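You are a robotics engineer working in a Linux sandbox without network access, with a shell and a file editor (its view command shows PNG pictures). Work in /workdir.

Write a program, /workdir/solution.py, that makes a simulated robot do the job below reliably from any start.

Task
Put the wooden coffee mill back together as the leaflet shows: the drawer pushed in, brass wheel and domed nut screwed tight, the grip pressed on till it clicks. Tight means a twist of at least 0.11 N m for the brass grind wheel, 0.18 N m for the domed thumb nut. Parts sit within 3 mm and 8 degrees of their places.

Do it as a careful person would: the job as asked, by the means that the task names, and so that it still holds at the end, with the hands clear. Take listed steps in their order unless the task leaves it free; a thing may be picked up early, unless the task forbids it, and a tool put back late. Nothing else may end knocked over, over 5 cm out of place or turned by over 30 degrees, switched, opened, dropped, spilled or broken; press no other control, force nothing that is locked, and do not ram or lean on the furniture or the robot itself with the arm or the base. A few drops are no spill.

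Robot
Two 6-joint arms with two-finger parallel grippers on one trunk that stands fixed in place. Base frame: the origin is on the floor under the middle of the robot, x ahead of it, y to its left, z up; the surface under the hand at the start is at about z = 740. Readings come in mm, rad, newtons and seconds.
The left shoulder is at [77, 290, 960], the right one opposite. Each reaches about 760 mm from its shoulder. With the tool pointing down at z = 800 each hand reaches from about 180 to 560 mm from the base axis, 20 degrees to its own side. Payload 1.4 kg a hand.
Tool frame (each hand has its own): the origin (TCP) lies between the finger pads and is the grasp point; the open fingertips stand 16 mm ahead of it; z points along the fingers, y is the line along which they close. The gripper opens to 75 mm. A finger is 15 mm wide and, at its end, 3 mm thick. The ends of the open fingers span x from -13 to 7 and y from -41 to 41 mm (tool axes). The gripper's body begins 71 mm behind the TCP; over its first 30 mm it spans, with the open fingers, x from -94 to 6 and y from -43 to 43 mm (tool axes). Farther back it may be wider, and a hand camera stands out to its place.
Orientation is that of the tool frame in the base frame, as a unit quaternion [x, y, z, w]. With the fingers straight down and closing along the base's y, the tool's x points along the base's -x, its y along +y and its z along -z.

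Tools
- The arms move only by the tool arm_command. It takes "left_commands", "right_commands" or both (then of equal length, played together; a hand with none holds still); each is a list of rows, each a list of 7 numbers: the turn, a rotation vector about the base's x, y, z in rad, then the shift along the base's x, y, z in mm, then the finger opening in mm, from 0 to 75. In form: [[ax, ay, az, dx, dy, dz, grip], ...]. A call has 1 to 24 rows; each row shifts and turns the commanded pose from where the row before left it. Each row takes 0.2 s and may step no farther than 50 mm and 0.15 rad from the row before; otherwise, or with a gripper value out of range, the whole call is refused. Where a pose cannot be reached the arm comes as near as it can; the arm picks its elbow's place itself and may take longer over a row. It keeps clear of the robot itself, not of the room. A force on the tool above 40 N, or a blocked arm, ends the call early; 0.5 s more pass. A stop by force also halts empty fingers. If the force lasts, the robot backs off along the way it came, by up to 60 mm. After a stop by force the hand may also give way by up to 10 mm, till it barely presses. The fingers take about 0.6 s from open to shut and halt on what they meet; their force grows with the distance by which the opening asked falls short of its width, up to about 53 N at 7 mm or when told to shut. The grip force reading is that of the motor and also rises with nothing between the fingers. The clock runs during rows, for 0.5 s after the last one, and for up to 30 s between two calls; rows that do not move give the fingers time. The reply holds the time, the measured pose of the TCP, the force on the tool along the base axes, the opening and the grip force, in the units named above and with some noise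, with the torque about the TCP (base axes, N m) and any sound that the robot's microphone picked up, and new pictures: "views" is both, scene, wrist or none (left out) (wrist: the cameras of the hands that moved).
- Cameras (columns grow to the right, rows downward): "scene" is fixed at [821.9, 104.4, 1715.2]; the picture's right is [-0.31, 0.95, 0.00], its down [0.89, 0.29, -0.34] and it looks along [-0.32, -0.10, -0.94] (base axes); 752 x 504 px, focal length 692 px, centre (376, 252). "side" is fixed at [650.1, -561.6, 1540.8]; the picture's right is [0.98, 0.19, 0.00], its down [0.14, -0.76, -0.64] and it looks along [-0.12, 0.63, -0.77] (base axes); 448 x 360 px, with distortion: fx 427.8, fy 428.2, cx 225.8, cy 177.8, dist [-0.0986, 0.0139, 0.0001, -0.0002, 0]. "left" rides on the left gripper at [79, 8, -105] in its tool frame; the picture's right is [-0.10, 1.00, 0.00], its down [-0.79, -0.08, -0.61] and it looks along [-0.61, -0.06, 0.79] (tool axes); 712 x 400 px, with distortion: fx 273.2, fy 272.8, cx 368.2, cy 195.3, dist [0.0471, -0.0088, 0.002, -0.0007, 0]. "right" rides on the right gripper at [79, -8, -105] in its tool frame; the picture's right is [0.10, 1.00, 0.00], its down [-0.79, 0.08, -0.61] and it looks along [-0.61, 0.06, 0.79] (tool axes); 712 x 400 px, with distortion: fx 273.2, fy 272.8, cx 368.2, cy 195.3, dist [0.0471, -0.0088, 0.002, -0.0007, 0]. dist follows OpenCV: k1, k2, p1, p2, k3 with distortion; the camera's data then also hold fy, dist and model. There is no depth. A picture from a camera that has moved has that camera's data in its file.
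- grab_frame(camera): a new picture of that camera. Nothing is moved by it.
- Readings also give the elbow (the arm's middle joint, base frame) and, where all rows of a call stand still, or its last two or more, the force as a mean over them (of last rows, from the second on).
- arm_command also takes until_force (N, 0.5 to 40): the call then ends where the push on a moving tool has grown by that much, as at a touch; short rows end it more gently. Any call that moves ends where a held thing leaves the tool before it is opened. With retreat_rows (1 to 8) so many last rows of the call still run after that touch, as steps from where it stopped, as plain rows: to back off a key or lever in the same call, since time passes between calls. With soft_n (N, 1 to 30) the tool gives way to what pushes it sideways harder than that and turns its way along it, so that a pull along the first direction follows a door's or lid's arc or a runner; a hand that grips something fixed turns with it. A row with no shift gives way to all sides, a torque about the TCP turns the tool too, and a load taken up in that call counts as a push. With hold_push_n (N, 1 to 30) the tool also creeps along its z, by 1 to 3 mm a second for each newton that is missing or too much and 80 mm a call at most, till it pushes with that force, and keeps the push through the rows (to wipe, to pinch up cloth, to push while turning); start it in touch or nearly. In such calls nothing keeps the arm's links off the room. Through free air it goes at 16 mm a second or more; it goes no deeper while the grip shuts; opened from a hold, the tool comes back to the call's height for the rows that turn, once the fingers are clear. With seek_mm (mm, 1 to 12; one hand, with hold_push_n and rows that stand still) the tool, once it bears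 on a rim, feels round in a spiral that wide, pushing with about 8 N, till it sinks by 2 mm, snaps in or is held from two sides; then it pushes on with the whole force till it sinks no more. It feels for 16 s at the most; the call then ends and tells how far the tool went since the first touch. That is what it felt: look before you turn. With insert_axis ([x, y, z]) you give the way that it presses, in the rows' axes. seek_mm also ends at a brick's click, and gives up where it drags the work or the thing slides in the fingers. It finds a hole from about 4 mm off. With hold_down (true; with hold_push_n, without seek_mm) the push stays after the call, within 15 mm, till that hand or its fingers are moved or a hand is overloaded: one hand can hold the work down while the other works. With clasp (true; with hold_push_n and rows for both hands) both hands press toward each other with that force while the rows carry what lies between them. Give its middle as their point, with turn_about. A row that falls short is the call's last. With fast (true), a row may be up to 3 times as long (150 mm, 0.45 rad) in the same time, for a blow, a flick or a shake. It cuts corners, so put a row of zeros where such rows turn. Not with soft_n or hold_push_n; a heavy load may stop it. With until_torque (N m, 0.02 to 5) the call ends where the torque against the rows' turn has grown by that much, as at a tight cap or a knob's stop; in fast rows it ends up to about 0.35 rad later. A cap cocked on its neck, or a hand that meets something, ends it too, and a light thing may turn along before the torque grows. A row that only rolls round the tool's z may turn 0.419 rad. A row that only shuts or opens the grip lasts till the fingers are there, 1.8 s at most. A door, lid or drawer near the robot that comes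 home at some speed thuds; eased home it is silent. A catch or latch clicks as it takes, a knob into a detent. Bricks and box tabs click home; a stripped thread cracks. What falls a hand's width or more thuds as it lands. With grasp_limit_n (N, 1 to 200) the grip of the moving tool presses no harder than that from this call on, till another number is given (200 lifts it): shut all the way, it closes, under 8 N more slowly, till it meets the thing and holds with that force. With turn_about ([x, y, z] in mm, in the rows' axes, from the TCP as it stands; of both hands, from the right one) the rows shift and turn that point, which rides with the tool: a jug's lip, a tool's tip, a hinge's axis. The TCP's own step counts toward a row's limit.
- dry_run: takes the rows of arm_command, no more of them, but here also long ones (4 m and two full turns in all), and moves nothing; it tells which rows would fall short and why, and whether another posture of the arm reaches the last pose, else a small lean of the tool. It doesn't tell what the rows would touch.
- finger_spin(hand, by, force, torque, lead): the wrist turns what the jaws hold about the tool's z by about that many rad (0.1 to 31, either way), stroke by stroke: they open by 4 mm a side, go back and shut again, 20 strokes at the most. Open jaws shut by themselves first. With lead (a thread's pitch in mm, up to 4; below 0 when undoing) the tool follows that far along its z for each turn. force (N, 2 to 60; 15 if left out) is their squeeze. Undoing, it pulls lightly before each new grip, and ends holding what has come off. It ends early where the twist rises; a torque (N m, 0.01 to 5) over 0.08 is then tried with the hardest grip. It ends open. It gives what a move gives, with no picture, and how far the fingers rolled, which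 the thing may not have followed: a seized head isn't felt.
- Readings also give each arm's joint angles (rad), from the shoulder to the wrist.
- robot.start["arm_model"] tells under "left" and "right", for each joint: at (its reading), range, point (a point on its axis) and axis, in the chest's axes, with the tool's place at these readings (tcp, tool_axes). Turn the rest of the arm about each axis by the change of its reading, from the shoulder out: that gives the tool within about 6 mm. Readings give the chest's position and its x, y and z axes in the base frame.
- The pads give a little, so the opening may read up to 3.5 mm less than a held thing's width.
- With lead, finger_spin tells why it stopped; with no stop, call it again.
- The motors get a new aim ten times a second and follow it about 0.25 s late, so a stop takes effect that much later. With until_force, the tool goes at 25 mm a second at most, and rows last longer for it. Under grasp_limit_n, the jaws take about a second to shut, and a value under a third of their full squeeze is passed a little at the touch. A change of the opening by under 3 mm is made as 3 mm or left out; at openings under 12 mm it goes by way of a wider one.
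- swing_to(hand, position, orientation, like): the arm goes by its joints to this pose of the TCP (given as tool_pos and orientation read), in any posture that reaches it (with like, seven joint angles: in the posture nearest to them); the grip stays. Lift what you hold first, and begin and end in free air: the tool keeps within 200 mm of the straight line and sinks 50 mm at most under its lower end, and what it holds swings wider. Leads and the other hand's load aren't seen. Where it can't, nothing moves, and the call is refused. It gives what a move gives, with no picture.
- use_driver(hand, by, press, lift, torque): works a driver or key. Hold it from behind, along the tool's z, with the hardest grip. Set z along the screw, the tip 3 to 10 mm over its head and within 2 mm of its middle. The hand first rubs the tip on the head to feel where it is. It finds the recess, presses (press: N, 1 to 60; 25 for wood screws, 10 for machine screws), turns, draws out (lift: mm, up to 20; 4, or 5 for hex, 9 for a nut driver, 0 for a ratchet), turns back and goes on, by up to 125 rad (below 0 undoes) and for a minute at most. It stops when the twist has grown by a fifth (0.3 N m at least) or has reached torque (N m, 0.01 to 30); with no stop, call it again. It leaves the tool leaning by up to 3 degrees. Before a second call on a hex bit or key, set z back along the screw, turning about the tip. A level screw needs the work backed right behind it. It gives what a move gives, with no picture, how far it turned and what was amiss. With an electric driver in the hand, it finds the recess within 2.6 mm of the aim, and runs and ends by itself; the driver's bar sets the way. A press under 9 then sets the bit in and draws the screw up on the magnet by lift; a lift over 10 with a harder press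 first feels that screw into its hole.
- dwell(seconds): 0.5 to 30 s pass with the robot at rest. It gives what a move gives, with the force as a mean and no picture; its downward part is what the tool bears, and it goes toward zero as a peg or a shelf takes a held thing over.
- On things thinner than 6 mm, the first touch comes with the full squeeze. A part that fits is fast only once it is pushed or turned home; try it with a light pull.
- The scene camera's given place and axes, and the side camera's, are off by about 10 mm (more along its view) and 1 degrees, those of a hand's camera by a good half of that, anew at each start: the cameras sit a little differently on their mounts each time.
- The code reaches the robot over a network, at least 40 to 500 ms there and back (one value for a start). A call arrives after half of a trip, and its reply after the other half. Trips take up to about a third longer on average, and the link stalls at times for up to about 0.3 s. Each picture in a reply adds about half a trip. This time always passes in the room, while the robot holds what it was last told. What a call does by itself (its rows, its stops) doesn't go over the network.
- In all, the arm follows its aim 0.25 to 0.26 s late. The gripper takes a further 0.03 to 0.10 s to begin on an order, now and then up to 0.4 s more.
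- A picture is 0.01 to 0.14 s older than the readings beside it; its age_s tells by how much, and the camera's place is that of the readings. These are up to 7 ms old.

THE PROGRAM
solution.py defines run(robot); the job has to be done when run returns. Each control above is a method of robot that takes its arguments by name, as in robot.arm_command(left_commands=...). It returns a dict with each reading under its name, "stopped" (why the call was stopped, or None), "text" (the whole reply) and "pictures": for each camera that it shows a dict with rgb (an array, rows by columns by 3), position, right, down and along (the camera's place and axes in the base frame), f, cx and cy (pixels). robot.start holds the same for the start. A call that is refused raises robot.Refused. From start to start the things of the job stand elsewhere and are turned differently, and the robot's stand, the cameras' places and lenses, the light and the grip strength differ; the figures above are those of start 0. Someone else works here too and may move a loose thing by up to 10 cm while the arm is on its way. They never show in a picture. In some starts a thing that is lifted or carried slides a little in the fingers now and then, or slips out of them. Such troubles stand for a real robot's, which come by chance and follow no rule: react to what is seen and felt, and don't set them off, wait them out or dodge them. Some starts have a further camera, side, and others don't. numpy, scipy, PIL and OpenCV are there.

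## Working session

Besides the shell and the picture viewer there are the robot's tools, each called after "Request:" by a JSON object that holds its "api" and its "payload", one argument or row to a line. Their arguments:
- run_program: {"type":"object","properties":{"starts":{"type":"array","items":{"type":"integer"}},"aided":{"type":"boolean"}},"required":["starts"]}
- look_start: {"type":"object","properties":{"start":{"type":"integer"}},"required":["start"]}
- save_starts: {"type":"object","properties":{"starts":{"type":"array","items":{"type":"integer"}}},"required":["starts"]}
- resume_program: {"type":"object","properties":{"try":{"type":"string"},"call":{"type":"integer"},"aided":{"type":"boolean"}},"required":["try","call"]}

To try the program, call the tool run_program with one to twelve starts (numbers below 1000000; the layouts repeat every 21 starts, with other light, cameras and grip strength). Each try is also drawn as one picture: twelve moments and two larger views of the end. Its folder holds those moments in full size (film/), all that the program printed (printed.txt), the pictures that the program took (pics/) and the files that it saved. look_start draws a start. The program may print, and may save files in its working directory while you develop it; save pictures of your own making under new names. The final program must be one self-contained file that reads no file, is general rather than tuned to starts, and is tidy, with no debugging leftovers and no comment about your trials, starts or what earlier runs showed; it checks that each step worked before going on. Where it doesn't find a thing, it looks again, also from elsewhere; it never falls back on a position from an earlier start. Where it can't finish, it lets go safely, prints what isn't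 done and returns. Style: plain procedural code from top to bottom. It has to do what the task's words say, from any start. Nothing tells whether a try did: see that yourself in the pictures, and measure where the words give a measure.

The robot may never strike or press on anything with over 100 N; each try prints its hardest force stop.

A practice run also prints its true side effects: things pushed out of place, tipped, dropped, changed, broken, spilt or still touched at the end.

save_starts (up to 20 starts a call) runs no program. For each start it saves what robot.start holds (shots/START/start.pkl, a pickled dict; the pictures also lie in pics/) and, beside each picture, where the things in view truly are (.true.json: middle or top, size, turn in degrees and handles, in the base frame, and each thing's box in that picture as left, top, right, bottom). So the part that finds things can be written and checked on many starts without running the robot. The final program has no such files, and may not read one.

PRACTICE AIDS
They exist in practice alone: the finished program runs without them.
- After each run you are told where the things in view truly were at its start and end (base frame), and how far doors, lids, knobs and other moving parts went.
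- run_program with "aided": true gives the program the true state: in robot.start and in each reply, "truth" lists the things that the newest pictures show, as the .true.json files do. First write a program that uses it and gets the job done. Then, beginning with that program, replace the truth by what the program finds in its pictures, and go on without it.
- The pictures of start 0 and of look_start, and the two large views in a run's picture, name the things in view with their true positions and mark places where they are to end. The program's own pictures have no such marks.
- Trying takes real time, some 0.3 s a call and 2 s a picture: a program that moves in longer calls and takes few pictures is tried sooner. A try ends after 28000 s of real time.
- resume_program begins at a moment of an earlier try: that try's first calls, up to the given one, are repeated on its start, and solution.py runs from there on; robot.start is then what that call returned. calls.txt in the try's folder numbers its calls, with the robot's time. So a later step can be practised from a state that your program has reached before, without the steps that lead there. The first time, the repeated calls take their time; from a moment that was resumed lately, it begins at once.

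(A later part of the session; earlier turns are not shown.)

Request:
{"api": "run_program", "payload": {
  "starts": [23,25,28,32,33,35,36,37,38,40],
  "aided": true
}}

```text
start 23: the program ran to its end; ended at 1496 s after 615 calls; force stops 0; side effects: none; picture: runs/054_start23/film.png
truly, at the start (base frame, mm): table mill box middle [452.0, -7.0, 835.0], turned 80.0 degrees; cone burr middle [516.0, -126.0, 753.0], turned 66.0 degrees; ring burr middle [414.0, -128.0, 750.0], turned 80.0 degrees; white sleeve middle [632.0, -144.0, 751.0], turned 119.0 degrees; green hopper middle [426.0, -232.0, 764.0], turned 107.0 degrees; red lock ring middle [406.0, 151.0, 744.0], turned 77.0 degrees; black crank middle [574.0, 118.0, 751.0], turned 98.0 degrees; grounds tray middle [717.0, -169.0, 759.0], turned 12.0 degrees; brass grind wheel middle [474.0, 122.0, 746.0], turned 94.0 degrees; domed thumb nut middle [661.0, -20.0, 751.0], turned 79.0 degrees; wooden crank grip middle [496.0, 192.0, 759.0], turned 55.0 degrees; leaflet middle [261.0, -620.0, 873.0], turned 90.0 degrees; leaflet middle [261.0, -10.0, 873.0], turned 90.0 degrees; blue clock rim middle [490.0, -415.0, 749.0], turned 90.0 degrees; tide clock case middle [515.0, -620.0, 760.0], turned 90.0 degrees; clock cell middle [644.0, -485.0, 755.0], turned 90.0 degrees
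truly, at the end (base frame, mm): table mill box middle [450.0, -9.0, 835.0], turned 73.0 degrees; cone burr middle [450.0, -9.0, 838.0], turned 80.0 degrees; ring burr middle [450.0, -9.0, 835.0], turned 58.0 degrees; white sleeve middle [450.0, -9.0, 862.0], turned 135.0 degrees; green hopper middle [450.0, -8.0, 855.0], turned 74.0 degrees; red lock ring middle [450.0, -9.0, 897.0], turned 67.0 degrees; black crank middle [462.0, 27.0, 912.0], turned 70.0 degrees; grounds tray middle [470.0, -15.0, 773.0], turned 73.0 degrees; brass grind wheel middle [450.0, -9.0, 887.0], turned 122.0 degrees; domed thumb nut middle [450.0, -9.0, 928.0], turned 98.0 degrees; wooden crank grip middle [476.0, 65.0, 928.0], turned 39.0 degrees; blue clock rim middle [490.0, -415.0, 749.0], turned 90.0 degrees; leaflet middle [261.0, -620.0, 873.0], turned 90.0 degrees; tide clock case middle [515.0, -620.0, 760.0], turned 90.0 degrees; red clock hand middle [633.0, -393.0, 746.0], turned 160.0 degrees; clock cell middle [644.0, -485.0, 755.0], turned 90.0 degrees
DONE 615

start 25: the program ran to its end; ended at 1715 s after 676 calls; force stops 0; side effects: none; picture: runs/054_start25/film.png
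truly, at the start (base frame, mm): table mill box middle [464.0, 9.0, 835.0], turned 95.0 degrees; cone burr middle [641.0, 3.0, 753.0], turned 61.0 degrees; ring burr middle [456.0, -99.0, 750.0], turned 87.0 degrees; white sleeve middle [534.0, -237.0, 751.0], turned 67.0 degrees; green hopper middle [452.0, -217.0, 764.0], turned 91.0 degrees; red lock ring middle [482.0, 209.0, 744.0], turned 79.0 degrees; black crank middle [538.0, 175.0, 751.0], turned 91.0 degrees; grounds tray middle [707.0, -144.0, 759.0], turned 22.0 degrees; brass grind wheel middle [452.0, 121.0, 746.0], turned 123.0 degrees; domed thumb nut middle [607.0, 90.0, 751.0], turned 126.0 degrees; wooden crank grip middle [724.0, 163.0, 759.0], turned 91.0 degrees; leaflet middle [267.0, -3.0, 873.0], turned 90.0 degrees; leaflet middle [261.0, -620.0, 873.0], turned 90.0 degrees; blue clock rim middle [490.0, -415.0, 749.0], turned 90.0 degrees; tide clock case middle [515.0, -620.0, 760.0], turned 90.0 degrees; clock cell middle [644.0, -485.0, 755.0], turned 90.0 degrees
truly, at the end (base frame, mm): table mill box middle [462.0, 7.0, 835.0], turned 93.0 degrees; cone burr middle [462.0, 7.0, 838.0], turned 80.0 degrees; ring burr middle [462.0, 7.0, 835.0], turned 70.0 degrees; white sleeve middle [462.0, 7.0, 862.0], turned 120.0 degrees; green hopper middle [463.0, 7.0, 855.0], turned 94.0 degrees; red lock ring middle [462.0, 6.0, 897.0], turned 48.0 degrees; black crank middle [461.0, 45.0, 912.0], turned 92.0 degrees; grounds tray middle [483.0, 7.0, 773.0], turned 93.0 degrees; brass grind wheel middle [462.0, 7.0, 887.0], turned 165.0 degrees; domed thumb nut middle [462.0, 7.0, 928.0], turned 112.0 degrees; wooden crank grip middle [459.0, 85.0, 928.0], turned 69.0 degrees; blue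 clock rim middle [490.0, -415.0, 749.0], turned 90.0 degrees; leaflet middle [261.0, -620.0, 873.0], turned 90.0 degrees; red clock hand middle [634.0, -393.0, 746.0], turned 160.0 degrees; tide clock case middle [515.0, -620.0, 760.0], turned 90.0 degrees; clock cell middle [644.0, -485.0, 755.0], turned 90.0 degrees
Trying again, as the fingers have missed the hopper.
   [589] STOP stopped in row 14 (right hand): the held thing left the tool; the commanded pose is now the measured one
Trying again, as the fingers have slid off the domed nut.
DONE 676

start 28: the program ran to its end; ended at 1896 s after 682 calls; force stops 0; side effects: none; picture: runs/054_start28/film.png
truly, at the start (base frame, mm): table mill box middle [471.0, -4.0, 835.0], turned 103.0 degrees; cone burr middle [550.0, -126.0, 753.0], turned 72.0 degrees; ring burr middle [470.0, -129.0, 750.0], turned 121.0 degrees; white sleeve middle [584.0, -198.0, 751.0], turned 61.0 degrees; green hopper middle [434.0, -252.0, 764.0], turned 94.0 degrees; red lock ring middle [405.0, 160.0, 744.0], turned 79.0 degrees; black crank middle [510.0, 205.0, 751.0], turned 122.0 degrees; grounds tray middle [688.0, -62.0, 759.0], turned 10.0 degrees; brass grind wheel middle [410.0, 109.0, 746.0], turned 76.0 degrees; domed thumb nut middle [622.0, 50.0, 751.0], turned 111.0 degrees; wooden crank grip middle [517.0, 122.0, 759.0], turned 70.0 degrees; leaflet middle [261.0, -620.0, 873.0], turned 90.0 degrees; leaflet middle [269.0, 3.0, 873.0], turned 91.0 degrees; blue clock rim middle [490.0, -415.0, 749.0], turned 90.0 degrees; tide clock case middle [515.0, -620.0, 760.0], turned 90.0 degrees; clock cell middle [644.0, -485.0, 755.0], turned 90.0 degrees
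truly, at the end (base frame, mm): table mill box middle [469.0, -8.0, 835.0], turned 101.0 degrees; cone burr middle [469.0, -8.0, 838.0], turned 95.0 degrees; ring burr middle [469.0, -7.0, 835.0], turned 117.0 degrees; white sleeve middle [469.0, -8.0, 862.0], turned 106.0 degrees; green hopper middle [469.0, -7.0, 855.0], turned 106.0 degrees; red lock ring middle [469.0, -8.0, 897.0], turned 69.0 degrees; black crank middle [459.0, 29.0, 912.0], turned 104.0 degrees; grounds tray middle [490.0, -4.0, 773.0], turned 101.0 degrees; brass grind wheel middle [469.0, -8.0, 887.0], turned 100.0 degrees; domed thumb nut middle [469.0, -8.0, 928.0], turned 126.0 degrees; wooden crank grip middle [449.0, 68.0, 928.0], turned 64.0 degrees; blue clock rim middle [490.0, -415.0, 749.0], turned 90.0 degrees; leaflet middle [261.0, -620.0, 873.0], turned 90.0 degrees; red clock hand middle [633.0, -393.0, 746.0], turned 160.0 degrees; tide clock case middle [515.0, -620.0, 760.0], turned 90.0 degrees; clock cell middle [644.0, -485.0, 755.0], turned 90.0 degrees
Trying again, as the brass wheel is not where it was.
   [416] STOP stopped in row 14 (right hand): the held thing left the tool; the commanded pose is now the measured one
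Trying again, as the fingers have slid off the brass wheel.
DONE 682

start 32: the program ran to its end; ended at 1533 s after 610 calls; force stops 0; side effects: none; picture: runs/054_start32/film.png
truly, at the start (base frame, mm): table mill box middle [465.0, -23.0, 835.0], turned 92.0 degrees; cone burr middle [505.0, -138.0, 753.0], turned 68.0 degrees; ring burr middle [427.0, -175.0, 750.0], turned 81.0 degrees; white sleeve middle [517.0, -215.0, 751.0], turned 93.0 degrees; green hopper middle [449.0, -265.0, 764.0], turned 90.0 degrees; red lock ring middle [477.0, 229.0, 744.0], turned 105.0 degrees; black crank middle [570.0, 153.0, 751.0], turned 89.0 degrees; grounds tray middle [638.0, -147.0, 759.0], turned 14.0 degrees; brass grind wheel middle [442.0, 122.0, 746.0], turned 120.0 degrees; domed thumb nut middle [571.0, 30.0, 751.0], turned 83.0 degrees; wooden crank grip middle [722.0, 130.0, 759.0], turned 101.0 degrees; leaflet middle [261.0, -620.0, 873.0], turned 90.0 degrees; blue clock rim middle [490.0, -415.0, 749.0], turned 90.0 degrees; tide clock case middle [515.0, -620.0, 760.0], turned 90.0 degrees; deck board middle [380.0, 730.0, 747.0], turned 180.0 degrees
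truly, at the end (base frame, mm): table mill box middle [481.0, -34.0, 835.0], turned 76.0 degrees; cone burr middle [481.0, -34.0, 838.0], turned 63.0 degrees; ring burr middle [480.0, -34.0, 835.0], turned 26.0 degrees; white sleeve middle [481.0, -34.0, 862.0], turned 94.0 degrees; green hopper middle [481.0, -34.0, 855.0], turned 76.0 degrees; red lock ring middle [481.0, -34.0, 897.0], turned 79.0 degrees; black crank middle [489.0, 3.0, 912.0], turned 77.0 degrees; grounds tray middle [501.0, -39.0, 773.0], turned 75.0 degrees; brass grind wheel middle [481.0, -34.0, 887.0], turned 157.0 degrees; domed thumb nut middle [481.0, -34.0, 928.0], turned 138.0 degrees; wooden crank grip middle [498.0, 42.0, 928.0], turned 87.0 degrees; blue clock rim middle [490.0, -415.0, 749.0], turned 90.0 degrees; leaflet middle [261.0, -620.0, 873.0], turned 90.0 degrees; red clock hand middle [633.0, -393.0, 746.0], turned 160.0 degrees; tide clock case middle [515.0, -620.0, 760.0], turned 90.0 degrees; clock cell middle [644.0, -485.0, 755.0], turned 90.0 degrees
DONE 610

start 33: the program ran to its end; ended at 1641 s after 679 calls; force stops 0; side effects: none; picture: runs/054_start33/film.png
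truly, at the start (base frame, mm): table mill box middle [444.0, -12.0, 835.0], turned 94.0 degrees; cone burr middle [567.0, -98.0, 753.0], turned 100.0 degrees; ring burr middle [464.0, -122.0, 750.0], turned 87.0 degrees; white sleeve middle [417.0, -152.0, 751.0], turned 98.0 degrees; green hopper middle [468.0, -238.0, 764.0], turned 101.0 degrees; red lock ring middle [464.0, 185.0, 744.0], turned 97.0 degrees; black crank middle [559.0, 114.0, 751.0], turned 100.0 degrees; grounds tray middle [704.0, -155.0, 759.0], turned -34.0 degrees; brass grind wheel middle [414.0, 123.0, 746.0], turned 63.0 degrees; domed thumb nut middle [680.0, 53.0, 751.0], turned 99.0 degrees; wooden crank grip middle [579.0, 238.0, 759.0], turned 88.0 degrees; leaflet middle [261.0, -10.0, 873.0], turned 90.0 degrees; leaflet middle [261.0, -620.0, 873.0], turned 90.0 degrees; blue clock rim middle [490.0, -415.0, 749.0], turned 90.0 degrees; tide clock case middle [515.0, -620.0, 760.0], turned 90.0 degrees; clock cell middle [644.0, -485.0, 755.0], turned 90.0 degrees
truly, at the end (base frame, mm): table mill box middle [440.0, -10.0, 835.0], turned 80.0 degrees; cone burr middle [440.0, -10.0, 838.0], turned 108.0 degrees; ring burr middle [440.0, -11.0, 835.0], turned 83.0 degrees; white sleeve middle [440.0, -10.0, 862.0], turned 95.0 degrees; green hopper middle [440.0, -10.0, 855.0], turned 81.0 degrees; red lock ring middle [440.0, -11.0, 897.0], turned 69.0 degrees; black crank middle [447.0, 27.0, 912.0], turned 79.0 degrees; grounds tray middle [461.0, -15.0, 773.0], turned 80.0 degrees; brass grind wheel middle [440.0, -10.0, 887.0], turned 92.0 degrees; domed thumb nut middle [440.0, -10.0, 928.0], turned 95.0 degrees; wooden crank grip middle [454.0, 66.0, 927.0],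 turned 57.0 degrees; blue clock rim middle [490.0, -415.0, 749.0], turned 90.0 degrees; leaflet middle [261.0, -620.0, 873.0], turned 90.0 degrees; red clock hand middle [634.0, -393.0, 746.0], turned 160.0 degrees; tide clock case middle [515.0, -620.0, 760.0], turned 90.0 degrees; clock cell middle [644.0, -485.0, 755.0], turned 90.0 degrees
Trying again, as the brass wheel is not where it was.
DONE 679

start 35: the program ran to its end; ended at 1633 s after 642 calls; force stops 0; side effects: none; picture: runs/054_start35/film.png
truly, at the start (base frame, mm): table mill box middle [446.0, -6.0, 835.0], turned 83.0 degrees; cone burr middle [639.0, -38.0, 753.0], turned 118.0 degrees; ring burr middle [451.0, -120.0, 750.0], turned 76.0 degrees; white sleeve middle [533.0, -230.0, 751.0], turned 100.0 degrees; green hopper middle [430.0, -224.0, 764.0], turned 71.0 degrees; red lock ring middle [415.0, 237.0, 744.0], turned 113.0 degrees; black crank middle [508.0, 143.0, 751.0], turned 122.0 degrees; grounds tray middle [616.0, -181.0, 759.0], turned -12.0 degrees; brass grind wheel middle [434.0, 129.0, 746.0], turned 116.0 degrees; domed thumb nut middle [562.0, 1.0, 751.0], turned 104.0 degrees; wooden crank grip middle [750.0, 128.0, 759.0], turned 120.0 degrees; leaflet middle [261.0, -620.0, 873.0], turned 90.0 degrees; blue clock rim middle [490.0, -415.0, 749.0], turned 90.0 degrees; deck board middle [380.0, 730.0, 747.0], turned 180.0 degrees; tide clock case middle [515.0, -620.0, 760.0], turned 90.0 degrees
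truly, at the end (base frame, mm): table mill box middle [443.0, -7.0, 835.0], turned 79.0 degrees; cone burr middle [442.0, -7.0, 838.0], turned 138.0 degrees; ring burr middle [443.0, -7.0, 835.0], turned 65.0 degrees; white sleeve middle [442.0, -7.0, 862.0], turned 108.0 degrees; green hopper middle [443.0, -7.0, 855.0], turned 79.0 degrees; red lock ring middle [443.0, -7.0, 897.0], turned 75.0 degrees; black crank middle [447.0, 31.0, 912.0], turned 83.0 degrees; grounds tray middle [463.0, -11.0, 773.0], turned 79.0 degrees; brass grind wheel middle [443.0, -7.0, 887.0], turned 151.0 degrees; domed thumb nut middle [443.0, -7.0, 928.0], turned 153.0 degrees; wooden crank grip middle [452.0, 70.0, 928.0], turned 102.0 degrees; blue clock rim middle [490.0, -415.0, 749.0], turned 90.0 degrees; leaflet middle [261.0, -620.0, 873.0], turned 90.0 degrees; red clock hand middle [633.0, -393.0, 746.0], turned 160.0 degrees; tide clock case middle [515.0, -620.0, 760.0], turned 90.0 degrees; clock cell middle [644.0, -485.0, 755.0], turned 90.0 degrees
Trying again, as the fingers do not get down to the grip.
DONE 642

start 36: the program ran to its end; ended at 1601 s after 632 calls; force stops 0; side effects: none; picture: runs/054_start36/film.png
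truly, at the start (base frame, mm): table mill box middle [465.0, -2.0, 835.0], turned 105.0 degrees; cone burr middle [542.0, -165.0, 753.0], turned 119.0 degrees; ring burr middle [423.0, -125.0, 750.0], turned 100.0 degrees; white sleeve middle [563.0, -219.0, 751.0], turned 114.0 degrees; green hopper middle [450.0, -230.0, 764.0], turned 110.0 degrees; red lock ring middle [550.0, 218.0, 744.0], turned 88.0 degrees; black crank middle [573.0, 107.0, 751.0], turned 85.0 degrees; grounds tray middle [633.0, -86.0, 759.0], turned 12.0 degrees; brass grind wheel middle [428.0, 121.0, 746.0], turned 81.0 degrees; domed thumb nut middle [693.0, 26.0, 751.0], turned 108.0 degrees; wooden crank grip middle [491.0, 234.0, 759.0], turned 123.0 degrees; leaflet middle [261.0, -620.0, 873.0], turned 90.0 degrees; blue clock rim middle [490.0, -415.0, 749.0], turned 90.0 degrees; deck board middle [380.0, 730.0, 747.0], turned 180.0 degrees; tide clock case middle [515.0, -620.0, 760.0], turned 90.0 degrees; clock cell middle [644.0, -485.0, 755.0], turned 90.0 degrees
truly, at the end (base frame, mm): table mill box middle [461.0, -1.0, 835.0], turned 104.0 degrees; cone burr middle [462.0, -1.0, 838.0], turned 153.0 degrees; ring burr middle [462.0, -1.0, 835.0], turned 89.0 degrees; white sleeve middle [461.0, 0.0, 862.0], turned 122.0 degrees; green hopper middle [461.0, -1.0, 855.0], turned 105.0 degrees; red lock ring middle [461.0, -1.0, 897.0], turned 58.0 degrees; black crank middle [451.0, 36.0, 912.0], turned 105.0 degrees; grounds tray middle [481.0, 4.0, 773.0], turned 104.0 degrees; brass grind wheel middle [461.0, -1.0, 887.0], turned 126.0 degrees; domed thumb nut middle [461.0, -1.0, 928.0], turned 113.0 degrees; wooden crank grip middle [441.0, 74.0, 927.0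], turned 101.0 degrees; blue clock rim middle [490.0, -415.0, 749.0], turned 90.0 degrees; leaflet middle [261.0, -620.0, 873.0], turned 90.0 degrees; tide clock case middle [515.0, -620.0, 760.0], turned 90.0 degrees; red clock hand middle [633.0, -393.0, 746.0], turned 160.0 degrees; clock cell middle [644.0, -485.0, 755.0], turned 90.0 degrees
DONE 632

start 37: the program ran to its end; ended at 1426 s after 587 calls; force stops 0; side effects: none; picture: runs/054_start37/film.png
truly, at the start (base frame, mm): table mill box middle [464.0, 1.0, 835.0], turned 79.0 degrees; cone burr middle [519.0, -112.0, 753.0], turned 83.0 degrees; ring burr middle [442.0, -120.0, 750.0], turned 75.0 degrees; white sleeve middle [571.0, -117.0, 751.0], turned 87.0 degrees; green hopper middle [464.0, -222.0, 764.0], turned 92.0 degrees; red lock ring middle [430.0, 227.0, 744.0], turned 110.0 degrees; black crank middle [542.0, 176.0, 751.0], turned 94.0 degrees; grounds tray middle [718.0, -129.0, 759.0], turned -5.0 degrees; brass grind wheel middle [444.0, 144.0, 746.0], turned 87.0 degrees; domed thumb nut middle [605.0, 92.0, 751.0], turned 76.0 degrees; wooden crank grip middle [533.0, 281.0, 759.0], turned 125.0 degrees; leaflet middle [261.0, -620.0, 873.0], turned 90.0 degrees; blue clock rim middle [490.0, -415.0, 749.0], turned 90.0 degrees; deck board middle [380.0, 730.0, 747.0], turned 180.0 degrees; tide clock case middle [515.0, -620.0, 760.0], turned 90.0 degrees; clock cell middle [644.0, -485.0, 755.0], turned 90.0 degrees
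truly, at the end (base frame, mm): table mill box middle [463.0, 0.0, 835.0], turned 78.0 degrees; cone burr middle [464.0, 0.0, 838.0], turned 92.0 degrees; ring burr middle [463.0, 0.0, 835.0], turned 68.0 degrees; white sleeve middle [464.0, 0.0, 862.0], turned 109.0 degrees; green hopper middle [463.0, 1.0, 855.0], turned 79.0 degrees; red lock ring middle [463.0, -1.0, 897.0], turned 76.0 degrees; black crank middle [469.0, 37.0, 912.0], turned 80.0 degrees; grounds tray middle [484.0, -4.0, 773.0], turned 79.0 degrees; brass grind wheel middle [463.0, 0.0, 887.0], turned 120.0 degrees; domed thumb nut middle [463.0, 0.0, 928.0], turned 63.0 degrees; wooden crank grip middle [476.0, 77.0, 928.0], turned 98.0 degrees; blue clock rim middle [490.0, -415.0, 749.0], turned 90.0 degrees; leaflet middle [261.0, -620.0, 873.0], turned 90.0 degrees; red clock hand middle [633.0, -393.0, 746.0], turned 160.0 degrees; tide clock case middle [515.0, -620.0, 760.0], turned 90.0 degrees; clock cell middle [644.0, -485.0, 755.0], turned 90.0 degrees
DONE 587

start 38: the program ran to its end; ended at 1578 s after 631 calls; force stops 0; side effects: none; picture: runs/054_start38/film.png
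truly, at the start (base frame, mm): table mill box middle [445.0, -1.0, 835.0], turned 85.0 degrees; cone burr middle [510.0, -146.0, 753.0], turned 91.0 degrees; ring burr middle [428.0, -135.0, 750.0], turned 108.0 degrees; white sleeve middle [589.0, -147.0, 751.0], turned 84.0 degrees; green hopper middle [461.0, -255.0, 764.0], turned 116.0 degrees; red lock ring middle [468.0, 218.0, 744.0], turned 57.0 degrees; black crank middle [545.0, 155.0, 751.0], turned 104.0 degrees; grounds tray middle [688.0, -206.0, 759.0], turned 32.0 degrees; brass grind wheel middle [444.0, 112.0, 746.0], turned 104.0 degrees; domed thumb nut middle [636.0, 82.0, 751.0], turned 122.0 degrees; wooden crank grip middle [497.0, 271.0, 759.0], turned 86.0 degrees; leaflet middle [261.0, -620.0, 873.0], turned 90.0 degrees; leaflet middle [262.0, 14.0, 873.0], turned 90.0 degrees; blue clock rim middle [490.0, -415.0, 749.0], turned 90.0 degrees; tide clock case middle [515.0, -620.0, 760.0], turned 90.0 degrees; clock cell middle [644.0, -485.0, 755.0], turned 90.0 degrees
truly, at the end (base frame, mm): table mill box middle [444.0, -1.0, 835.0], turned 75.0 degrees; cone burr middle [444.0, -1.0, 838.0], turned 102.0 degrees; ring burr middle [444.0, -1.0, 835.0], turned 106.0 degrees; white sleeve middle [444.0, -1.0, 862.0], turned 112.0 degrees; green hopper middle [444.0, -1.0, 855.0], turned -103.0 degrees; red lock ring middle [443.0, -2.0, 897.0], turned 41.0 degrees; black crank middle [452.0, 36.0, 912.0], turned 76.0 degrees; grounds tray middle [464.0, -7.0, 773.0], turned 75.0 degrees; brass grind wheel middle [444.0, -1.0, 887.0], turned 151.0 degrees; domed thumb nut middle [444.0, -1.0, 928.0], turned 102.0 degrees; wooden crank grip middle [462.0, 74.0, 927.0], turned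 67.0 degrees; blue clock rim middle [490.0, -415.0, 749.0], turned 90.0 degrees; leaflet middle [261.0, -620.0, 873.0], turned 90.0 degrees; tide clock case middle [515.0, -620.0, 760.0], turned 90.0 degrees; red clock hand middle [633.0, -393.0, 746.0], turned 160.0 degrees; clock cell middle [644.0, -485.0, 755.0], turned 90.0 degrees
   [366] STOP stopped in row 19 (left hand): the held thing left the tool; the commanded pose is now the measured one
Trying again, as the fingers have slid off the brass wheel.
DONE 631

start 40: the program ran to its end; ended at 1702 s after 658 calls; force stops 0; side effects: none; picture: runs/054_start40/film.png
truly, at the start (base frame, mm): table mill box middle [462.0, 5.0, 835.0], turned 97.0 degrees; cone burr middle [571.0, -46.0, 753.0], turned 65.0 degrees; ring burr middle [457.0, -118.0, 750.0], turned 116.0 degrees; white sleeve middle [540.0, -137.0, 751.0], turned 93.0 degrees; green hopper middle [435.0, -239.0, 764.0], turned 55.0 degrees; red lock ring middle [462.0, 193.0, 744.0], turned 74.0 degrees; black crank middle [528.0, 184.0, 751.0], turned 97.0 degrees; grounds tray middle [631.0, -182.0, 759.0], turned -27.0 degrees; brass grind wheel middle [436.0, 123.0, 746.0], turned 94.0 degrees; domed thumb nut middle [623.0, 84.0, 751.0], turned 114.0 degrees; wooden crank grip middle [546.0, 285.0, 759.0], turned 55.0 degrees; leaflet middle [261.0, -620.0, 873.0], turned 90.0 degrees; blue clock rim middle [490.0, -415.0, 749.0], turned 90.0 degrees; tide clock case middle [515.0, -620.0, 760.0], turned 90.0 degrees; deck board middle [380.0, 730.0, 747.0], turned 180.0 degrees; clock cell middle [644.0, -485.0, 755.0], turned 90.0 degrees
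truly, at the end (base frame, mm): table mill box middle [464.0, 3.0, 835.0], turned 95.0 degrees; cone burr middle [463.0, 3.0, 838.0], turned 140.0 degrees; ring burr middle [464.0, 3.0, 835.0], turned 101.0 degrees; white sleeve middle [463.0, 3.0, 862.0], turned 116.0 degrees; green hopper middle [464.0, 3.0, 855.0], turned 95.0 degrees; red lock ring middle [464.0, 3.0, 897.0], turned 71.0 degrees; black crank middle [459.0, 40.0, 912.0], turned 96.0 degrees; grounds tray middle [485.0, 4.0, 773.0], turned 94.0 degrees; brass grind wheel middle [464.0, 3.0, 887.0], turned 133.0 degrees; domed thumb nut middle [464.0, 3.0, 928.0], turned 82.0 degrees; wooden crank grip middle [454.0, 80.0, 927.0], turned 25.0 degrees; blue clock rim middle [490.0, -415.0, 749.0], turned 90.0 degrees; leaflet middle [261.0, -620.0, 873.0], turned 90.0 degrees; tide clock case middle [515.0, -620.0, 760.0], turned 90.0 degrees; red clock hand middle [633.0, -393.0, 746.0], turned 160.0 degrees; clock cell middle [644.0, -485.0, 755.0], turned 90.0 degrees
DONE 658
```

```bash
cd /workdir/dev; cp -r p p_bak54; cat lg.py; for s in 25 28 33 35 38; do echo "== $s"; grep -n "PRINT\|STOP" /workdir/runs/054_start$s/log.txt | cut -c1-200; done
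```

```text
import sys,re,glob
# lg.py run start from to [f]  (f: with fit lines)
d=glob.glob('/workdir/runs/%03d_start%s'%(int(sys.argv[1]),sys.argv[2]))[0]; a,b=int(sys.argv[3]),int(sys.argv[4]); mode=sys.argv[5] if len(sys.argv)>5 else ''
if 't' in mode:
    for l in open(d+'/trace.txt'):
        if a<=int(l.split()[0])<=b: print(re.sub(r' +',' ',l.rstrip())[:190])
else:
  for l in open(d+'/log.txt'):
    m=re.match(r'\[(\d+)\]',l)
    if m and a<=int(m[1])<=b and ('f' in mode or ' fit ' not in l) and 'withdraw None' not in l and not ('twist False' in l): print(re.sub(r' +',' ',l.rstrip()).replace('mill box','mill')[:210])
== 25
258:[327] PRINT Trying again, as the fingers have missed the hopper.
383:[589] PRINT    [589] STOP stopped in row 14 (right hand): the held thing left the tool; the commanded pose is now the measured one
384:[589] STOP stopped in row 14 (right hand): the held thing left the tool; the commanded pose is now the measured one
385:[589] PRINT Trying again, as the fingers have slid off the domed nut.
434:[676] PRINT DONE 676
== 28
222:[303] PRINT Trying again, as the brass wheel is not where it was.
271:[416] PRINT    [416] STOP stopped in row 14 (right hand): the held thing left the tool; the commanded pose is now the measured one
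272:[416] STOP stopped in row 14 (right hand): the held thing left the tool; the commanded pose is now the measured one
273:[416] PRINT Trying again, as the fingers have slid off the brass wheel.
413:[682] PRINT DONE 682
== 33
215:[293] PRINT Trying again, as the brass wheel is not where it was.
416:[679] PRINT DONE 679
== 35
342:[594] PRINT Trying again, as the fingers do not get down to the grip.
370:[642] PRINT DONE 642
== 38
230:[366] PRINT    [366] STOP stopped in row 19 (left hand): the held thing left the tool; the commanded pose is now the measured one
231:[366] STOP stopped in row 19 (left hand): the held thing left the tool; the commanded pose is now the measured one
232:[366] PRINT Trying again, as the fingers have slid off the brass wheel.
366:[631] PRINT DONE 631
```

```bash
cd /workdir/dev; python3 lg.py 54 25 310 345 f;  python3 lg.py 54 25 318 330 t; echo; python3 lg.py 54 25 555 625;  python3 lg.py 54 25 578 592 t
```

```text
[315] feel 2.5 [-2.6 -0.9 94.6] yaw 0.5 lean 0.4
[316] feel 4 [-2.1 -1.5 94.4] yaw 0.3 lean 0.7
[318] feel 5.5 [-2.5 -1.6 92.6] yaw 0.2 lean 0.7
[319] lower True [-2.5 -1.6 92.6] yaw 0.2 lean 0.7 TRUE hopper [-1.1 -0.9 91. ] yaw 3.0 tilt 1 | mill [462. 7.] 94.0 0
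[323] fit 2 mill 0.73/1111 d[ 0. 1.2 -1.8] 0.6
[323] fit 2 mill 0.79/488 d[ 0.3 -0.7 1. ] 0.4 hopper 0.72/676 d[ 1.2 -0.8 0.7] 0.6
[324] seated hopper 0.7 [-0.3 -0.8 91.7] yaw 3.0 lean 0.4 TRUE hopper [-0.1 -1. 91. ] yaw 3.0 tilt 0 | mill [462. 7.] 94.0 0
[326] shut at [28.7 5.6 59.5]
[327] PRINT Trying again, as the fingers have missed the hopper.
[332] fit 1 mill 0.90/554 d[0.4 1.2 0. ] 0.7
[332] fit 1 crank 0.97/68 d[ 0. -0. -0.] 0.1
[332] fit 1 brass wheel 1.00/37 d[ 0. -0. -0.] 0.0
[332] fit 1 lock ring 1.00/25 d[-0. 0. -0.] 0.0
[332] fit 1 grip 0.92/26 d[-0. 0. -0.] 0.0
[332] fit 1 domed nut 1.00/28 d[-0. 0. -0.] 0.0
[336] fit 2 mill 0.77/1397 d[ 0.1 -0.6 -0.2] 0.1
[336] fit 2 mill 0.77/889 d[-0.2 -0.3 -0.2] 0.1 hopper 0.80/500 d[0.3 0.2 0.3] 2.2
[337] seated hopper 0.5 [ 0.3 -0.4 91.5] yaw 3.8 lean 0.4 TRUE hopper [ 0. 0. 91.] yaw 0.0 tilt 0 | mill [463. 7.] 94.0 0
[340] CK hopper call 340 t 766.1 cpu 170
[341] fit 1 mill 0.89/562 d[-0.2 0.8 -0. ] 0.0
[341] fit 1 crank 0.94/69 d[ 0. 0. -0.] 0.0
[341] fit 1 brass wheel 1.00/37 d[ 0. 0. -0.] 0.0
[341] fit 1 lock ring 1.00/25 d[ 0. -0. -0.] 0.0
[341] fit 1 grip 0.88/25 d[ 0.1 0. -0. ] 0.0
[341] fit 1 domed nut 1.00/27 d[ 0. -0. 0.] 0.0
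[341] take brass wheel left hd -45 p 40 [466. 117.7 740. ] lean 0 cpu 171
[343] fit 1 brass wheel 0.93/90 d[ 0.6 -2.1 -0.1] 0.0
[343] fit 1 brass wheel 0.91/90 d[-0.7 0.5 -0.2] 0.0
[345] shut at [ 5.2 0.3 18.2]
318 follow feel_in r 14 t 724.6 [476.2 -6.8 889. ] hd 75 p 37 lag [-2.2 -4.2 0.1] 1.6 F [-0.2 0.7 -2.2] gap 19.5 56.0
320 let_go rise_from r 2 t 726.0 [478.4 -5.6 892. ] hd 75 p 38 lag [ 0. -3. 3.1] 1.1 F [-1.5 -0.1 1.7] gap 31.6 0.0
321 follow glide r 9 t 728.4 [482.4 -10.9 965.2] hd 75 p 37 lag [ 2.6 -4. 3.1] 0.4 F [-0.3 0. -0.5] gap 31.6 0.1
325 follow glide r 11 t 732.4 [479.2 -11.6 899.6] hd 75 p 37 lag [ 3.8 -4.2 8. ] 0.4 F [-0.7 -0.4 -0.7] gap 31.6 0.1
326 follow glide r 6 t 734.2 [479.7 -12.1 894.9] hd 75 p 37 lag [ 3.7 -4.3 7.9] 0.5 F [ 0.5 0. -0.1] gap 31.6 0.0
327 shut_on g r 3 t 735.6 [474.7 -11.3 897.2] hd 75 p 37 lag [-1.3 -3.6 10. ] 1.3 F [-2. -0.6 2.6] gap 9.0 55.9
328 follow travel l 16 t 739.5 [ 388.5 398.2 1018.6] hd 0 p 20 lag [ 0.3 -0.7 -1.1] 0.3 F [ 0. -0.1 -0.6] gap 74.9 0.1
329 let_go withdraw r 2 t 740.6 [477.6 -10.9 897.5] hd 75 p 37 lag [ 1.6 -3.2 10.3] 0.3 F [-0.4 0.3 -0.2] gap 32.0 0.0
330 follow glide r 8 t 742.9 [481.9 -15.8 937.1] hd 75 p 37 lag [ 2.9 -3.8 1.2] 0.8 F [ 0.7 -0.1 -0.9] gap 32.0 0.1

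[589] PRINT [589] STOP stopped in row 14 (right hand): the held thing left the tool; the commanded pose is now the measured one
[589] STOP stopped in row 14 (right hand): the held thing left the tool; the commanded pose is now the measured one
[589] PRINT Trying again, as the fingers have slid off the domed nut.
[596] seated domed nut 0.6 [ -0.7 -0. 177.6] yaw 0.1 lean 0.5 TRUE domed nut [ 0. 0. 177.] yaw 32.0 tilt 0 | mill [462. 7.] 93.0 0
[598] strokes right [ 34. 87.7 -17.3]
[601] seated domed nut 0.5 [ -0.4 -0.5 177.5] yaw 0.3 lean 0.8 TRUE domed nut [ 0. 0. 177.] yaw 32.0 tilt 0 | mill [462. 7.] 93.0 0
[608] twist True TRUE domed nut [ 0. 0. 177.] yaw 19.0 tilt 0 | mill [462. 7.] 93.0 0 TRUE crank [ 0. -0.3 161. ] yaw -1.0 tilt 0 | mill [462. 7.] 93.0 0
[614] twist True TRUE domed nut [ 0. 0. 177.] yaw 19.0 tilt 0 | mill [462. 7.] 93.0 0 TRUE crank [ 0. -0.3 161. ] yaw -1.0 tilt 0 | mill [462. 7.] 93.0 0
[619] seated domed nut 0.3 [ -0.2 -0.2 177.3] yaw 0.1 lean 1.3 TRUE domed nut [ 0. 0. 177.] yaw 19.0 tilt 0 | mill [462. 7.] 93.0 0
[623] seated crank 0.1 [ -0.4 0.2 161.6] yaw -1.2 lean 0.4 TRUE crank [ 0. -0.3 161. ] yaw -1.0 tilt 0 | mill [462. 7.] 93.0 0
[624] CK domed_nut call 624 t 1613.9 cpu 198
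578 shut_on g r 3 t 1496.5 [469. -3.3 941. ] hd 9 p 32 lag [-2.2 -3.2 4.7] 1.8 F [-1. 0.1 0.8] gap 24.6 52.8
579 twist g r 21 t 1501.3 [469.1 0.8 941.2] hd -11 p 31 lag [-5.4 -5.1 5.3] 2.5 F [-2.5 -1.5 0.3] gap 24.6 51.9
580 follow screw_down r 22 t 1506.8 [480.8 -9. 941.1] hd 92 p 34 lag [ 2.5 -2.5 5.1] 0.4 F [3.2 2.2 0.6] gap 38.2 0.0
581 follow screw_down r 19 t 1512.2 [467.9 -3.6 939.8] hd 9 p 32 lag [-3.3 -3.5 3.7] 2.2 F [-0.8 -0.6 1.3] gap 25.4 11.5
582 shut_on g r 3 t 1513.4 [467.8 -3.5 939.8] hd 9 p 32 lag [-3.4 -3.4 3.7] 2.2 F [-2.1 -1. 0. ] gap 25.0 53.0
583 twist g r 21 t 1518.2 [468.2 -0. 940.4] hd -11 p 31 lag [-6.3 -5.9 4.6] 2.9 F [0.4 1.4 1.2] gap 25.0 53.1
584 follow screw_down r 22 t 1523.4 [481.9 -10.1 942. ] hd 92 p 34 lag [ 3.3 -3.3 6.3] 0.3 F [-0.1 0.2 0.1] gap 37.8 0.0
585 follow screw_down r 19 t 1528.8 [472.4 -2.5 940.8] hd 9 p 33 lag [ 1.2 -2.3 5. ] 1.4 F [-1.3 -0.4 -0.6] gap 25.4 8.9
586 shut_on g r 3 t 1530.0 [472.4 -2.3 940.8] hd 9 p 33 lag [ 1.2 -2.2 5. ] 1.2 F [-0.6 0.4 0. ] gap 24.6 52.1
587 twist g r 21 t 1537.2 [472.9 0.1 940.7] hd -11 p 32 lag [-1.6 -5.7 5.2] 2.2 F [-1.6 -1.5 -0.4] gap 24.2 50.6
588 follow screw_down r 22 t 1542.4 [481.8 -9.4 942.3] hd 92 p 34 lag [ 3.4 -2.8 6.8] 0.5 F [-2.7 -1.2 -0.5] gap 38.2 0.1
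589 follow screw_down r 19 t 1547.2 [467.4 -5.9 955.4] hd 32 p 33 lag [-3.5 -5.6 19.4] 23.9 F [ 1.2 0. -0.7] gap 0.0 21.4
590 follow travel r 17 t 1551.2 [ 391.6 -397.8 1017.2] hd 0 p 20 lag [ 3.4 0.9 -2.4] 0.4 F [0.2 0.3 0.5] gap 0.0 21.8
592 follow travel l 18 t 1556.3 [440. 21.3 994. ] hd -40 p 48 lag [ 0.3 -0.2 2.2] 0.6 F [-0.1 0.1 0.5] gap 74.9 0.2
```

```bash
cd /workdir/dev; python3 lg.py 54 28 292 345 f; python3 lg.py 54 28 380 450;  python3 lg.py 54 28 405 420 t; echo; python3 lg.py 54 38 330 400;  python3 lg.py 54 38 355 370 t
```

```text
[292] lower True [ 1.6 -0.3 91.6] yaw 0.1 lean 0.4 TRUE hopper [-0.2 -1. 91. ] yaw 0.0 tilt 1 | mill [469. -8.] 101.0 0
[296] fit 2 mill 0.78/1327 d[ 0.2 1.4 -0.2] 0.4
[296] fit 2 mill 0.82/622 d[-0.8 -0.1 -0.5] 0.1 hopper 0.81/695 d[-0. 0.3 -0.4] 0.3
[297] seated hopper 1.1 [ 0.4 -0.5 92.1] yaw 0.0 lean 0.2 TRUE hopper [-0.2 -1. 91. ] yaw 0.0 tilt 0 | mill [469. -8.] 101.0 0
[298] CK hopper call 298 t 726.3 cpu 88
[301] fit 1 mill 0.94/460 d[ 1.4 0.2 -0.1] 0.2
[301] fit 1 crank 0.90/63 d[ 0. 0. -0.] 0.0
[301] fit 1 brass wheel 1.00/32 d[0. 0. 0.] 0.0
[301] fit 1 lock ring 1.00/22 d[-0. -0. -0.] 0.0
[301] fit 1 grip 1.00/18 d[ 0. 0. -0.] 0.0
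[301] fit 1 domed nut 0.87/23 d[-0. 0. -0.] 0.0
[301] take brass wheel left hd -60 p 40 [408.4 109.3 740. ] lean 0 cpu 90
[303] fit 1 brass wheel 0.17/103 d[ 1.2 0.4 -0.3] 0.0
[303] fit 1 brass wheel 0.17/111 d[-0.8 1.8 0.8] 0.0
[303] PRINT Trying again, as the brass wheel is not where it was.
[305] fit 1 mill 0.94/463 d[ 0.3 0. -0.1] 0.1
[305] fit 1 crank 0.92/63 d[ 0. -0. -0.] 0.0
[305] fit 1 lock ring 1.00/22 d[ 0. 0. -0.] 0.0
[305] fit 1 grip 1.00/19 d[ 0. 0. -0.] 0.0
[305] fit 1 domed nut 0.87/23 d[ 0. -0. -0.] 0.0
[305] overlook
[314] overlook
[323] fit 9 brass wheel 0.94/187 d[-0.4 -0.1 -0.1] 0.0
[323] fit 9 brass wheel 0.39/139 d[ 0.5 0.9 -0. ] 1.3
[323] cands brass wheel 1 | 0.37 0.89 [491. 150.] 0
[323] fit 8 brass wheel 0.94/156 d[-0.4 -0.1 -0.1] 0.0
[323] fit 8 brass wheel 0.95/156 d[ 1.1 -1.1 -0.1] 0.0
[323] fit 8 brass wheel 0.42/119 d[-0.7 -0.1 -0. ] 1.4
[323] fit 8 brass wheel 0.40/132 d[ 0.1 -0.8 0. ] 1.8
[323] fit 8 brass wheel 0.94/156 d[-0.4 -0.1 -0.1] 0.0
[323] fit 8 brass wheel 0.40/119 d[ 0.1 -1.1 0.1] 1.6
[323] cands brass wheel 8 | 0.49 0.89 [491. 150.] 0 | 0.46 0.89 [491. 150.] 0 | 0.38 0.89 [491. 150.] 0 | 0.19 0.39 [487. 158.] 90
[328] fit 2 brass wheel 0.87/163 d[ 0.4 0.1 -0. ] 0.0
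[328] fit 2 brass wheel 0.87/160 d[-0.1 0.1 -0. ] 0.0
[328] fit 2 brass wheel 0.87/160 d[-0.1 0.1 -0. ] 0.0
[328] fit 2 brass wheel 0.39/112 d[ 0.1 -0.2 0.1] 1.3
[328] fit 2 brass wheel 0.38/154 d[-1.1 -1.2 -0.1] 4.2
[328] cands brass wheel 2 | 0.44 0.82 [491. 150.] 0 | 0.37 0.82 [491. 150.] 0
[329] examined brass wheel True [491.5 150. 746.1] 0 TRUE [493.0, 149.0, 746.0] tilt 0 yaw 78.0
[329] take brass wheel left hd -25 p 40 [491.5 150. 739.9] lean 0 cpu 96
[331] fit 1 brass wheel 0.93/107 d[ 0.5 -1.3 0.1] 0.0
[331] fit 1 brass wheel 0.95/108 d[-0.9 0.1 0.1] 0.0
[336] shut at [ 5.1 0.2 17.6]
[338] took brass wheel gap 30.1
[338] ease 126
[345] fit 2 mill 0.74/1184 d[-1.6 0.6 0. ] 0.1
[345] fit 2 mill 0.74/1181 d[-0.2 0.6 0.1] 0.1
[345] likeliest brass wheel [-1.4 0.1 0.3]
[345] fit 2 brass wheel 0.90/126 d[-0.5 0.1 0.2] 0.1
[345] likeliest spindle [-0.1 1.1 -0.1]
[345] hold [ -0. 1.6 203.2] yaw -80.0 lean 1.0 tip [-0.1 1.1]
[416] PRINT [416] STOP stopped in row 14 (right hand): the held thing left the tool; the commanded pose is now the measured one
[416] STOP stopped in row 14 (right hand): the held thing left the tool; the commanded pose is now the measured one
[416] PRINT Trying again, as the fingers have slid off the brass wheel.
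[426] seated brass wheel 0.6 [ -0.1 -0.2 141.6] yaw 0.0 lean 1.0 TRUE brass wheel [ 0. 0. 141.] yaw 6.0 tilt 0 | mill [469. -8.] 101.0 0
[428] strokes right [ 34. 87.2 -17.8]
[432] seated brass wheel 0.8 [ -0.4 0.7 141.8] yaw -0.2 lean 1.1 TRUE brass wheel [ 0. 0. 141.] yaw 6.0 tilt 0 | mill [469. -8.] 101.0 0
[438] twist True TRUE brass wheel [ 0. 0. 141.] yaw -1.0 tilt 0 | mill [469. -8.] 101.0 0
[443] twist True TRUE brass wheel [ 0. 0. 141.] yaw -1.0 tilt 0 | mill [469. -8.] 101.0 0
[448] seated brass wheel 0.6 [ -0.7 0.1 141.6] yaw 0.0 lean 1.0 TRUE brass wheel [ 0. 0. 141.] yaw -1.0 tilt 0 | mill [469. -8.] 101.0 0
[449] CK brass_wheel call 449 t 1239.9 cpu 104
405 shut_on g r 3 t 1106.2 [463.6 -6.6 901.6] hd 3 p 34 lag [ 1.4 -0.9 0.7] 0.3 F [-0.5 -2.6 0.4] gap 30.8 50.9
406 twist g r 21 t 1111.2 [464.2 -6.4 901.9] hd -16 p 34 lag [ 3.7 -1.5 2.4] 1.4 F [ 0.4 -0.6 -0.6] gap 30.8 51.1
407 follow screw_down r 22 t 1116.8 [467.3 -11.1 901.4] hd 87 p 34 lag [-0.6 0.5 0.8] 0.4 F [-0.9 -0.7 0.2] gap 43.0 0.1
408 follow screw_down r 19 t 1122.3 [463.4 -6.7 900.9] hd 3 p 34 lag [ 1.2 -1. 0.3] 0.3 F [-0.8 -1. -0.4] gap 30.8 9.9
409 shut_on g r 3 t 1123.8 [463.2 -6.5 900.9] hd 3 p 34 lag [ 1.2 -0.9 0.3] 0.4 F [-0.4 -0.6 0.5] gap 30.1 50.8
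410 twist g r 21 t 1128.9 [463.7 -5.4 900.9] hd -16 p 34 lag [ 3.5 -0.9 1.7] 1.4 F [ 0.5 -0.2 -0.6] gap 30.1 51.0
411 follow screw_down r 22 t 1134.2 [468.6 -12.9 900.3] hd 87 p 34 lag [-0.1 -0.3 -0. ] 0.3 F [-1.1 0.3 0.2] gap 43.0 0.0
412 follow screw_down r 19 t 1139.7 [462.8 -7. 900.7] hd 3 p 34 lag [ 0.5 -1. 0.5] 0.4 F [1.2 0. 0.2] gap 31.5 11.8
413 shut_on g r 3 t 1141.2 [462.8 -7. 900.5] hd 3 p 34 lag [ 0.6 -1.1 0.3] 0.3 F [ 0.1 -1.3 0.8] gap 30.8 50.2
414 twist g r 21 t 1147.5 [463.2 -5.5 900.8] hd -16 p 34 lag [ 2.8 -0.9 2.1] 1.2 F [ 1.1 0.1 -0.5] gap 30.8 50.6
415 follow screw_down r 22 t 1153.1 [467.9 -11.1 901.1] hd 87 p 34 lag [-0.4 0.9 1.1] 0.3 F [-1. -0.2 0.6] gap 42.7 0.0
416 follow screw_down r 19 t 1157.9 [473.4 -6.6 909.4] hd 21 p 36 lag [9.9 0.7 8.1] 18.0 F [ 0.7 -0.9 0.9] gap 15.0 0.1
417 let_go withdraw r 2 t 1159.4 [473.3 -6.2 909.4] hd 21 p 37 lag [ 0.7 -0.9 0.1] 0.3 F [ 0.4 -0.4 -0.6] gap 31.8 0.1
418 follow glide r 7 t 1161.7 [472.8 -6.7 943.8] hd 21 p 37 lag [-0.9 -0.7 -4.2] 0.2 F [-0.1 0.3 -0.5] gap 31.8 0.1
419 follow travel r 6 t 1163.9 [464.5 1.2 995.4] hd 25 p 43 lag [ 1.7 -1. -2.3] 0.6 F [0.5 0.6 0.4] gap 31.8 0.0
420 follow travel r 17 t 1168.2 [ 388. -400. 1018.8] hd 0 p 20 lag [ 0.1 -0.2 -1. ] 0.2 F [-0.3 0.6 0. ] gap 31.8 0.0

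[366] PRINT [366] STOP stopped in row 19 (left hand): the held thing left the tool; the commanded pose is now the measured one
[366] STOP stopped in row 19 (left hand): the held thing left the tool; the commanded pose is now the measured one
[366] PRINT Trying again, as the fingers have slid off the brass wheel.
[376] seated brass wheel 0.4 [ 0. 0.3 141.4] yaw 0.0 lean 1.3 TRUE brass wheel [ 0. 0. 141.] yaw 79.0 tilt 0 | mill [444. -1.] 76.0 0
[378] strokes left [ 34. 16.1 -88.9]
[382] seated brass wheel 0.3 [ 0.2 0.6 141.3] yaw -0.0 lean 1.3 TRUE brass wheel [ 0. 0. 141.] yaw 79.0 tilt 0 | mill [444. -1.] 76.0 0
[388] twist True TRUE brass wheel [ 0. 0. 141.] yaw 76.0 tilt 0 | mill [444. -1.] 76.0 0
[393] twist True TRUE brass wheel [ 0. 0. 141.] yaw 75.0 tilt 0 | mill [444. -1.] 76.0 0
[398] seated brass wheel 1.0 [ 0.1 1.6 142. ] yaw 0.1 lean 1.0 TRUE brass wheel [ 0. 0. 141.] yaw 75.0 tilt 0 | mill [444. -1.] 76.0 0
[399] CK brass_wheel call 399 t 966.8 cpu 95
355 shut_on g l 3 t 845.8 [448. 9.8 900.1] hd -67 p 34 lag [-0.5 -0.4 -0.6] 0.6 F [-1.4 -0.1 0.5] gap 30.8 55.2
356 twist g l 21 t 850.6 [449.7 9.8 900.6] hd -86 p 34 lag [-0.8 -1.8 0.7] 0.6 F [-0.4 -1.4 -0.9] gap 30.8 55.6
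357 follow screw_down l 22 t 855.8 [444.5 2.4 902. ] hd 17 p 34 lag [-0.1 0.3 1.3] 1.0 F [ 0. 1.2 -0.5] gap 43.0 0.1
358 follow screw_down l 19 t 861.0 [447.8 9.4 901.2] hd -66 p 34 lag [-0.6 -0.7 0.8] 0.6 F [-1.1 0.2 0.2] gap 30.8 11.8
359 shut_on g l 3 t 862.3 [447.8 9.4 901.2] hd -66 p 34 lag [-0.6 -0.7 0.8] 0.6 F [-0.8 0.3 0.1] gap 30.1 55.6
360 twist g l 21 t 867.1 [450.2 10. 901.2] hd -87 p 34 lag [-0.4 -1.8 1.7] 0.6 F [-2.2 0. 0.2] gap 30.1 54.9
361 follow screw_down l 22 t 872.1 [445.2 3.5 900.8] hd 17 p 34 lag [0.3 1. 0.6] 0.6 F [-0.3 1.6 0.1] gap 43.0 0.0
362 follow screw_down l 19 t 877.7 [447.6 8.4 899.4] hd -66 p 34 lag [-0.6 -1.3 -0.7] 0.5 F [-3.3 1.9 0.7] gap 31.5 12.4
363 shut_on g l 3 t 878.9 [447.9 8.9 899.8] hd -66 p 34 lag [-0.4 -1. -0.3] 0.5 F [-1.2 0.3 1.1] gap 30.8 55.0
364 twist g l 21 t 885.8 [449.8 9.1 900.2] hd -86 p 33 lag [-0.5 -2.2 1. ] 1.0 F [-0.4 -2.4 -1.8] gap 30.8 55.3
365 follow screw_down l 22 t 891.0 [445.6 2.4 901.3] hd 17 p 34 lag [0.9 0.1 1.4] 0.7 F [ 0.7 -0.4 1.1] gap 43.0 0.1
366 follow screw_down l 19 t 896.3 [451.2 2.6 909.7] hd -67 p 36 lag [ 3. -7. 9.7] 2.1 F [-0.3 -0.7 0.9] gap 15.7 0.0
367 let_go withdraw l 2 t 897.9 [452.3 1.6 910.6] hd -67 p 37 lag [ 0.9 -1.5 1.1] 0.4 F [ 0. 0.7 -0.7] gap 42.7 0.2
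368 follow glide l 7 t 900.1 [453.6 1.5 946.9] hd -67 p 36 lag [ 0.6 -0.1 -2.1] 0.6 F [ 1.5 -2.2 0.7] gap 42.7 0.1
369 follow travel l 5 t 901.8 [442. 20.6 980.6] hd -68 p 39 lag [ 0. -0.7 -1.1] 0.4 F [ 0.5 -1.2 -0.4] gap 42.7 0.1
370 follow travel l 16 t 905.6 [ 390.2 398.2 1018.7] hd 0 p 19 lag [ 2.4 -1.6 -1. ] 0.4 F [0.5 0.5 1.1] gap 42.7 0.0
```

```bash
cd /workdir/dev; grep -l "slid off" /workdir/runs/*/log.txt
```

```text
/workdir/runs/053_start24/log.txt
/workdir/runs/053_start29/log.txt
/workdir/runs/054_start25/log.txt
/workdir/runs/054_start28/log.txt
/workdir/runs/054_start38/log.txt
```

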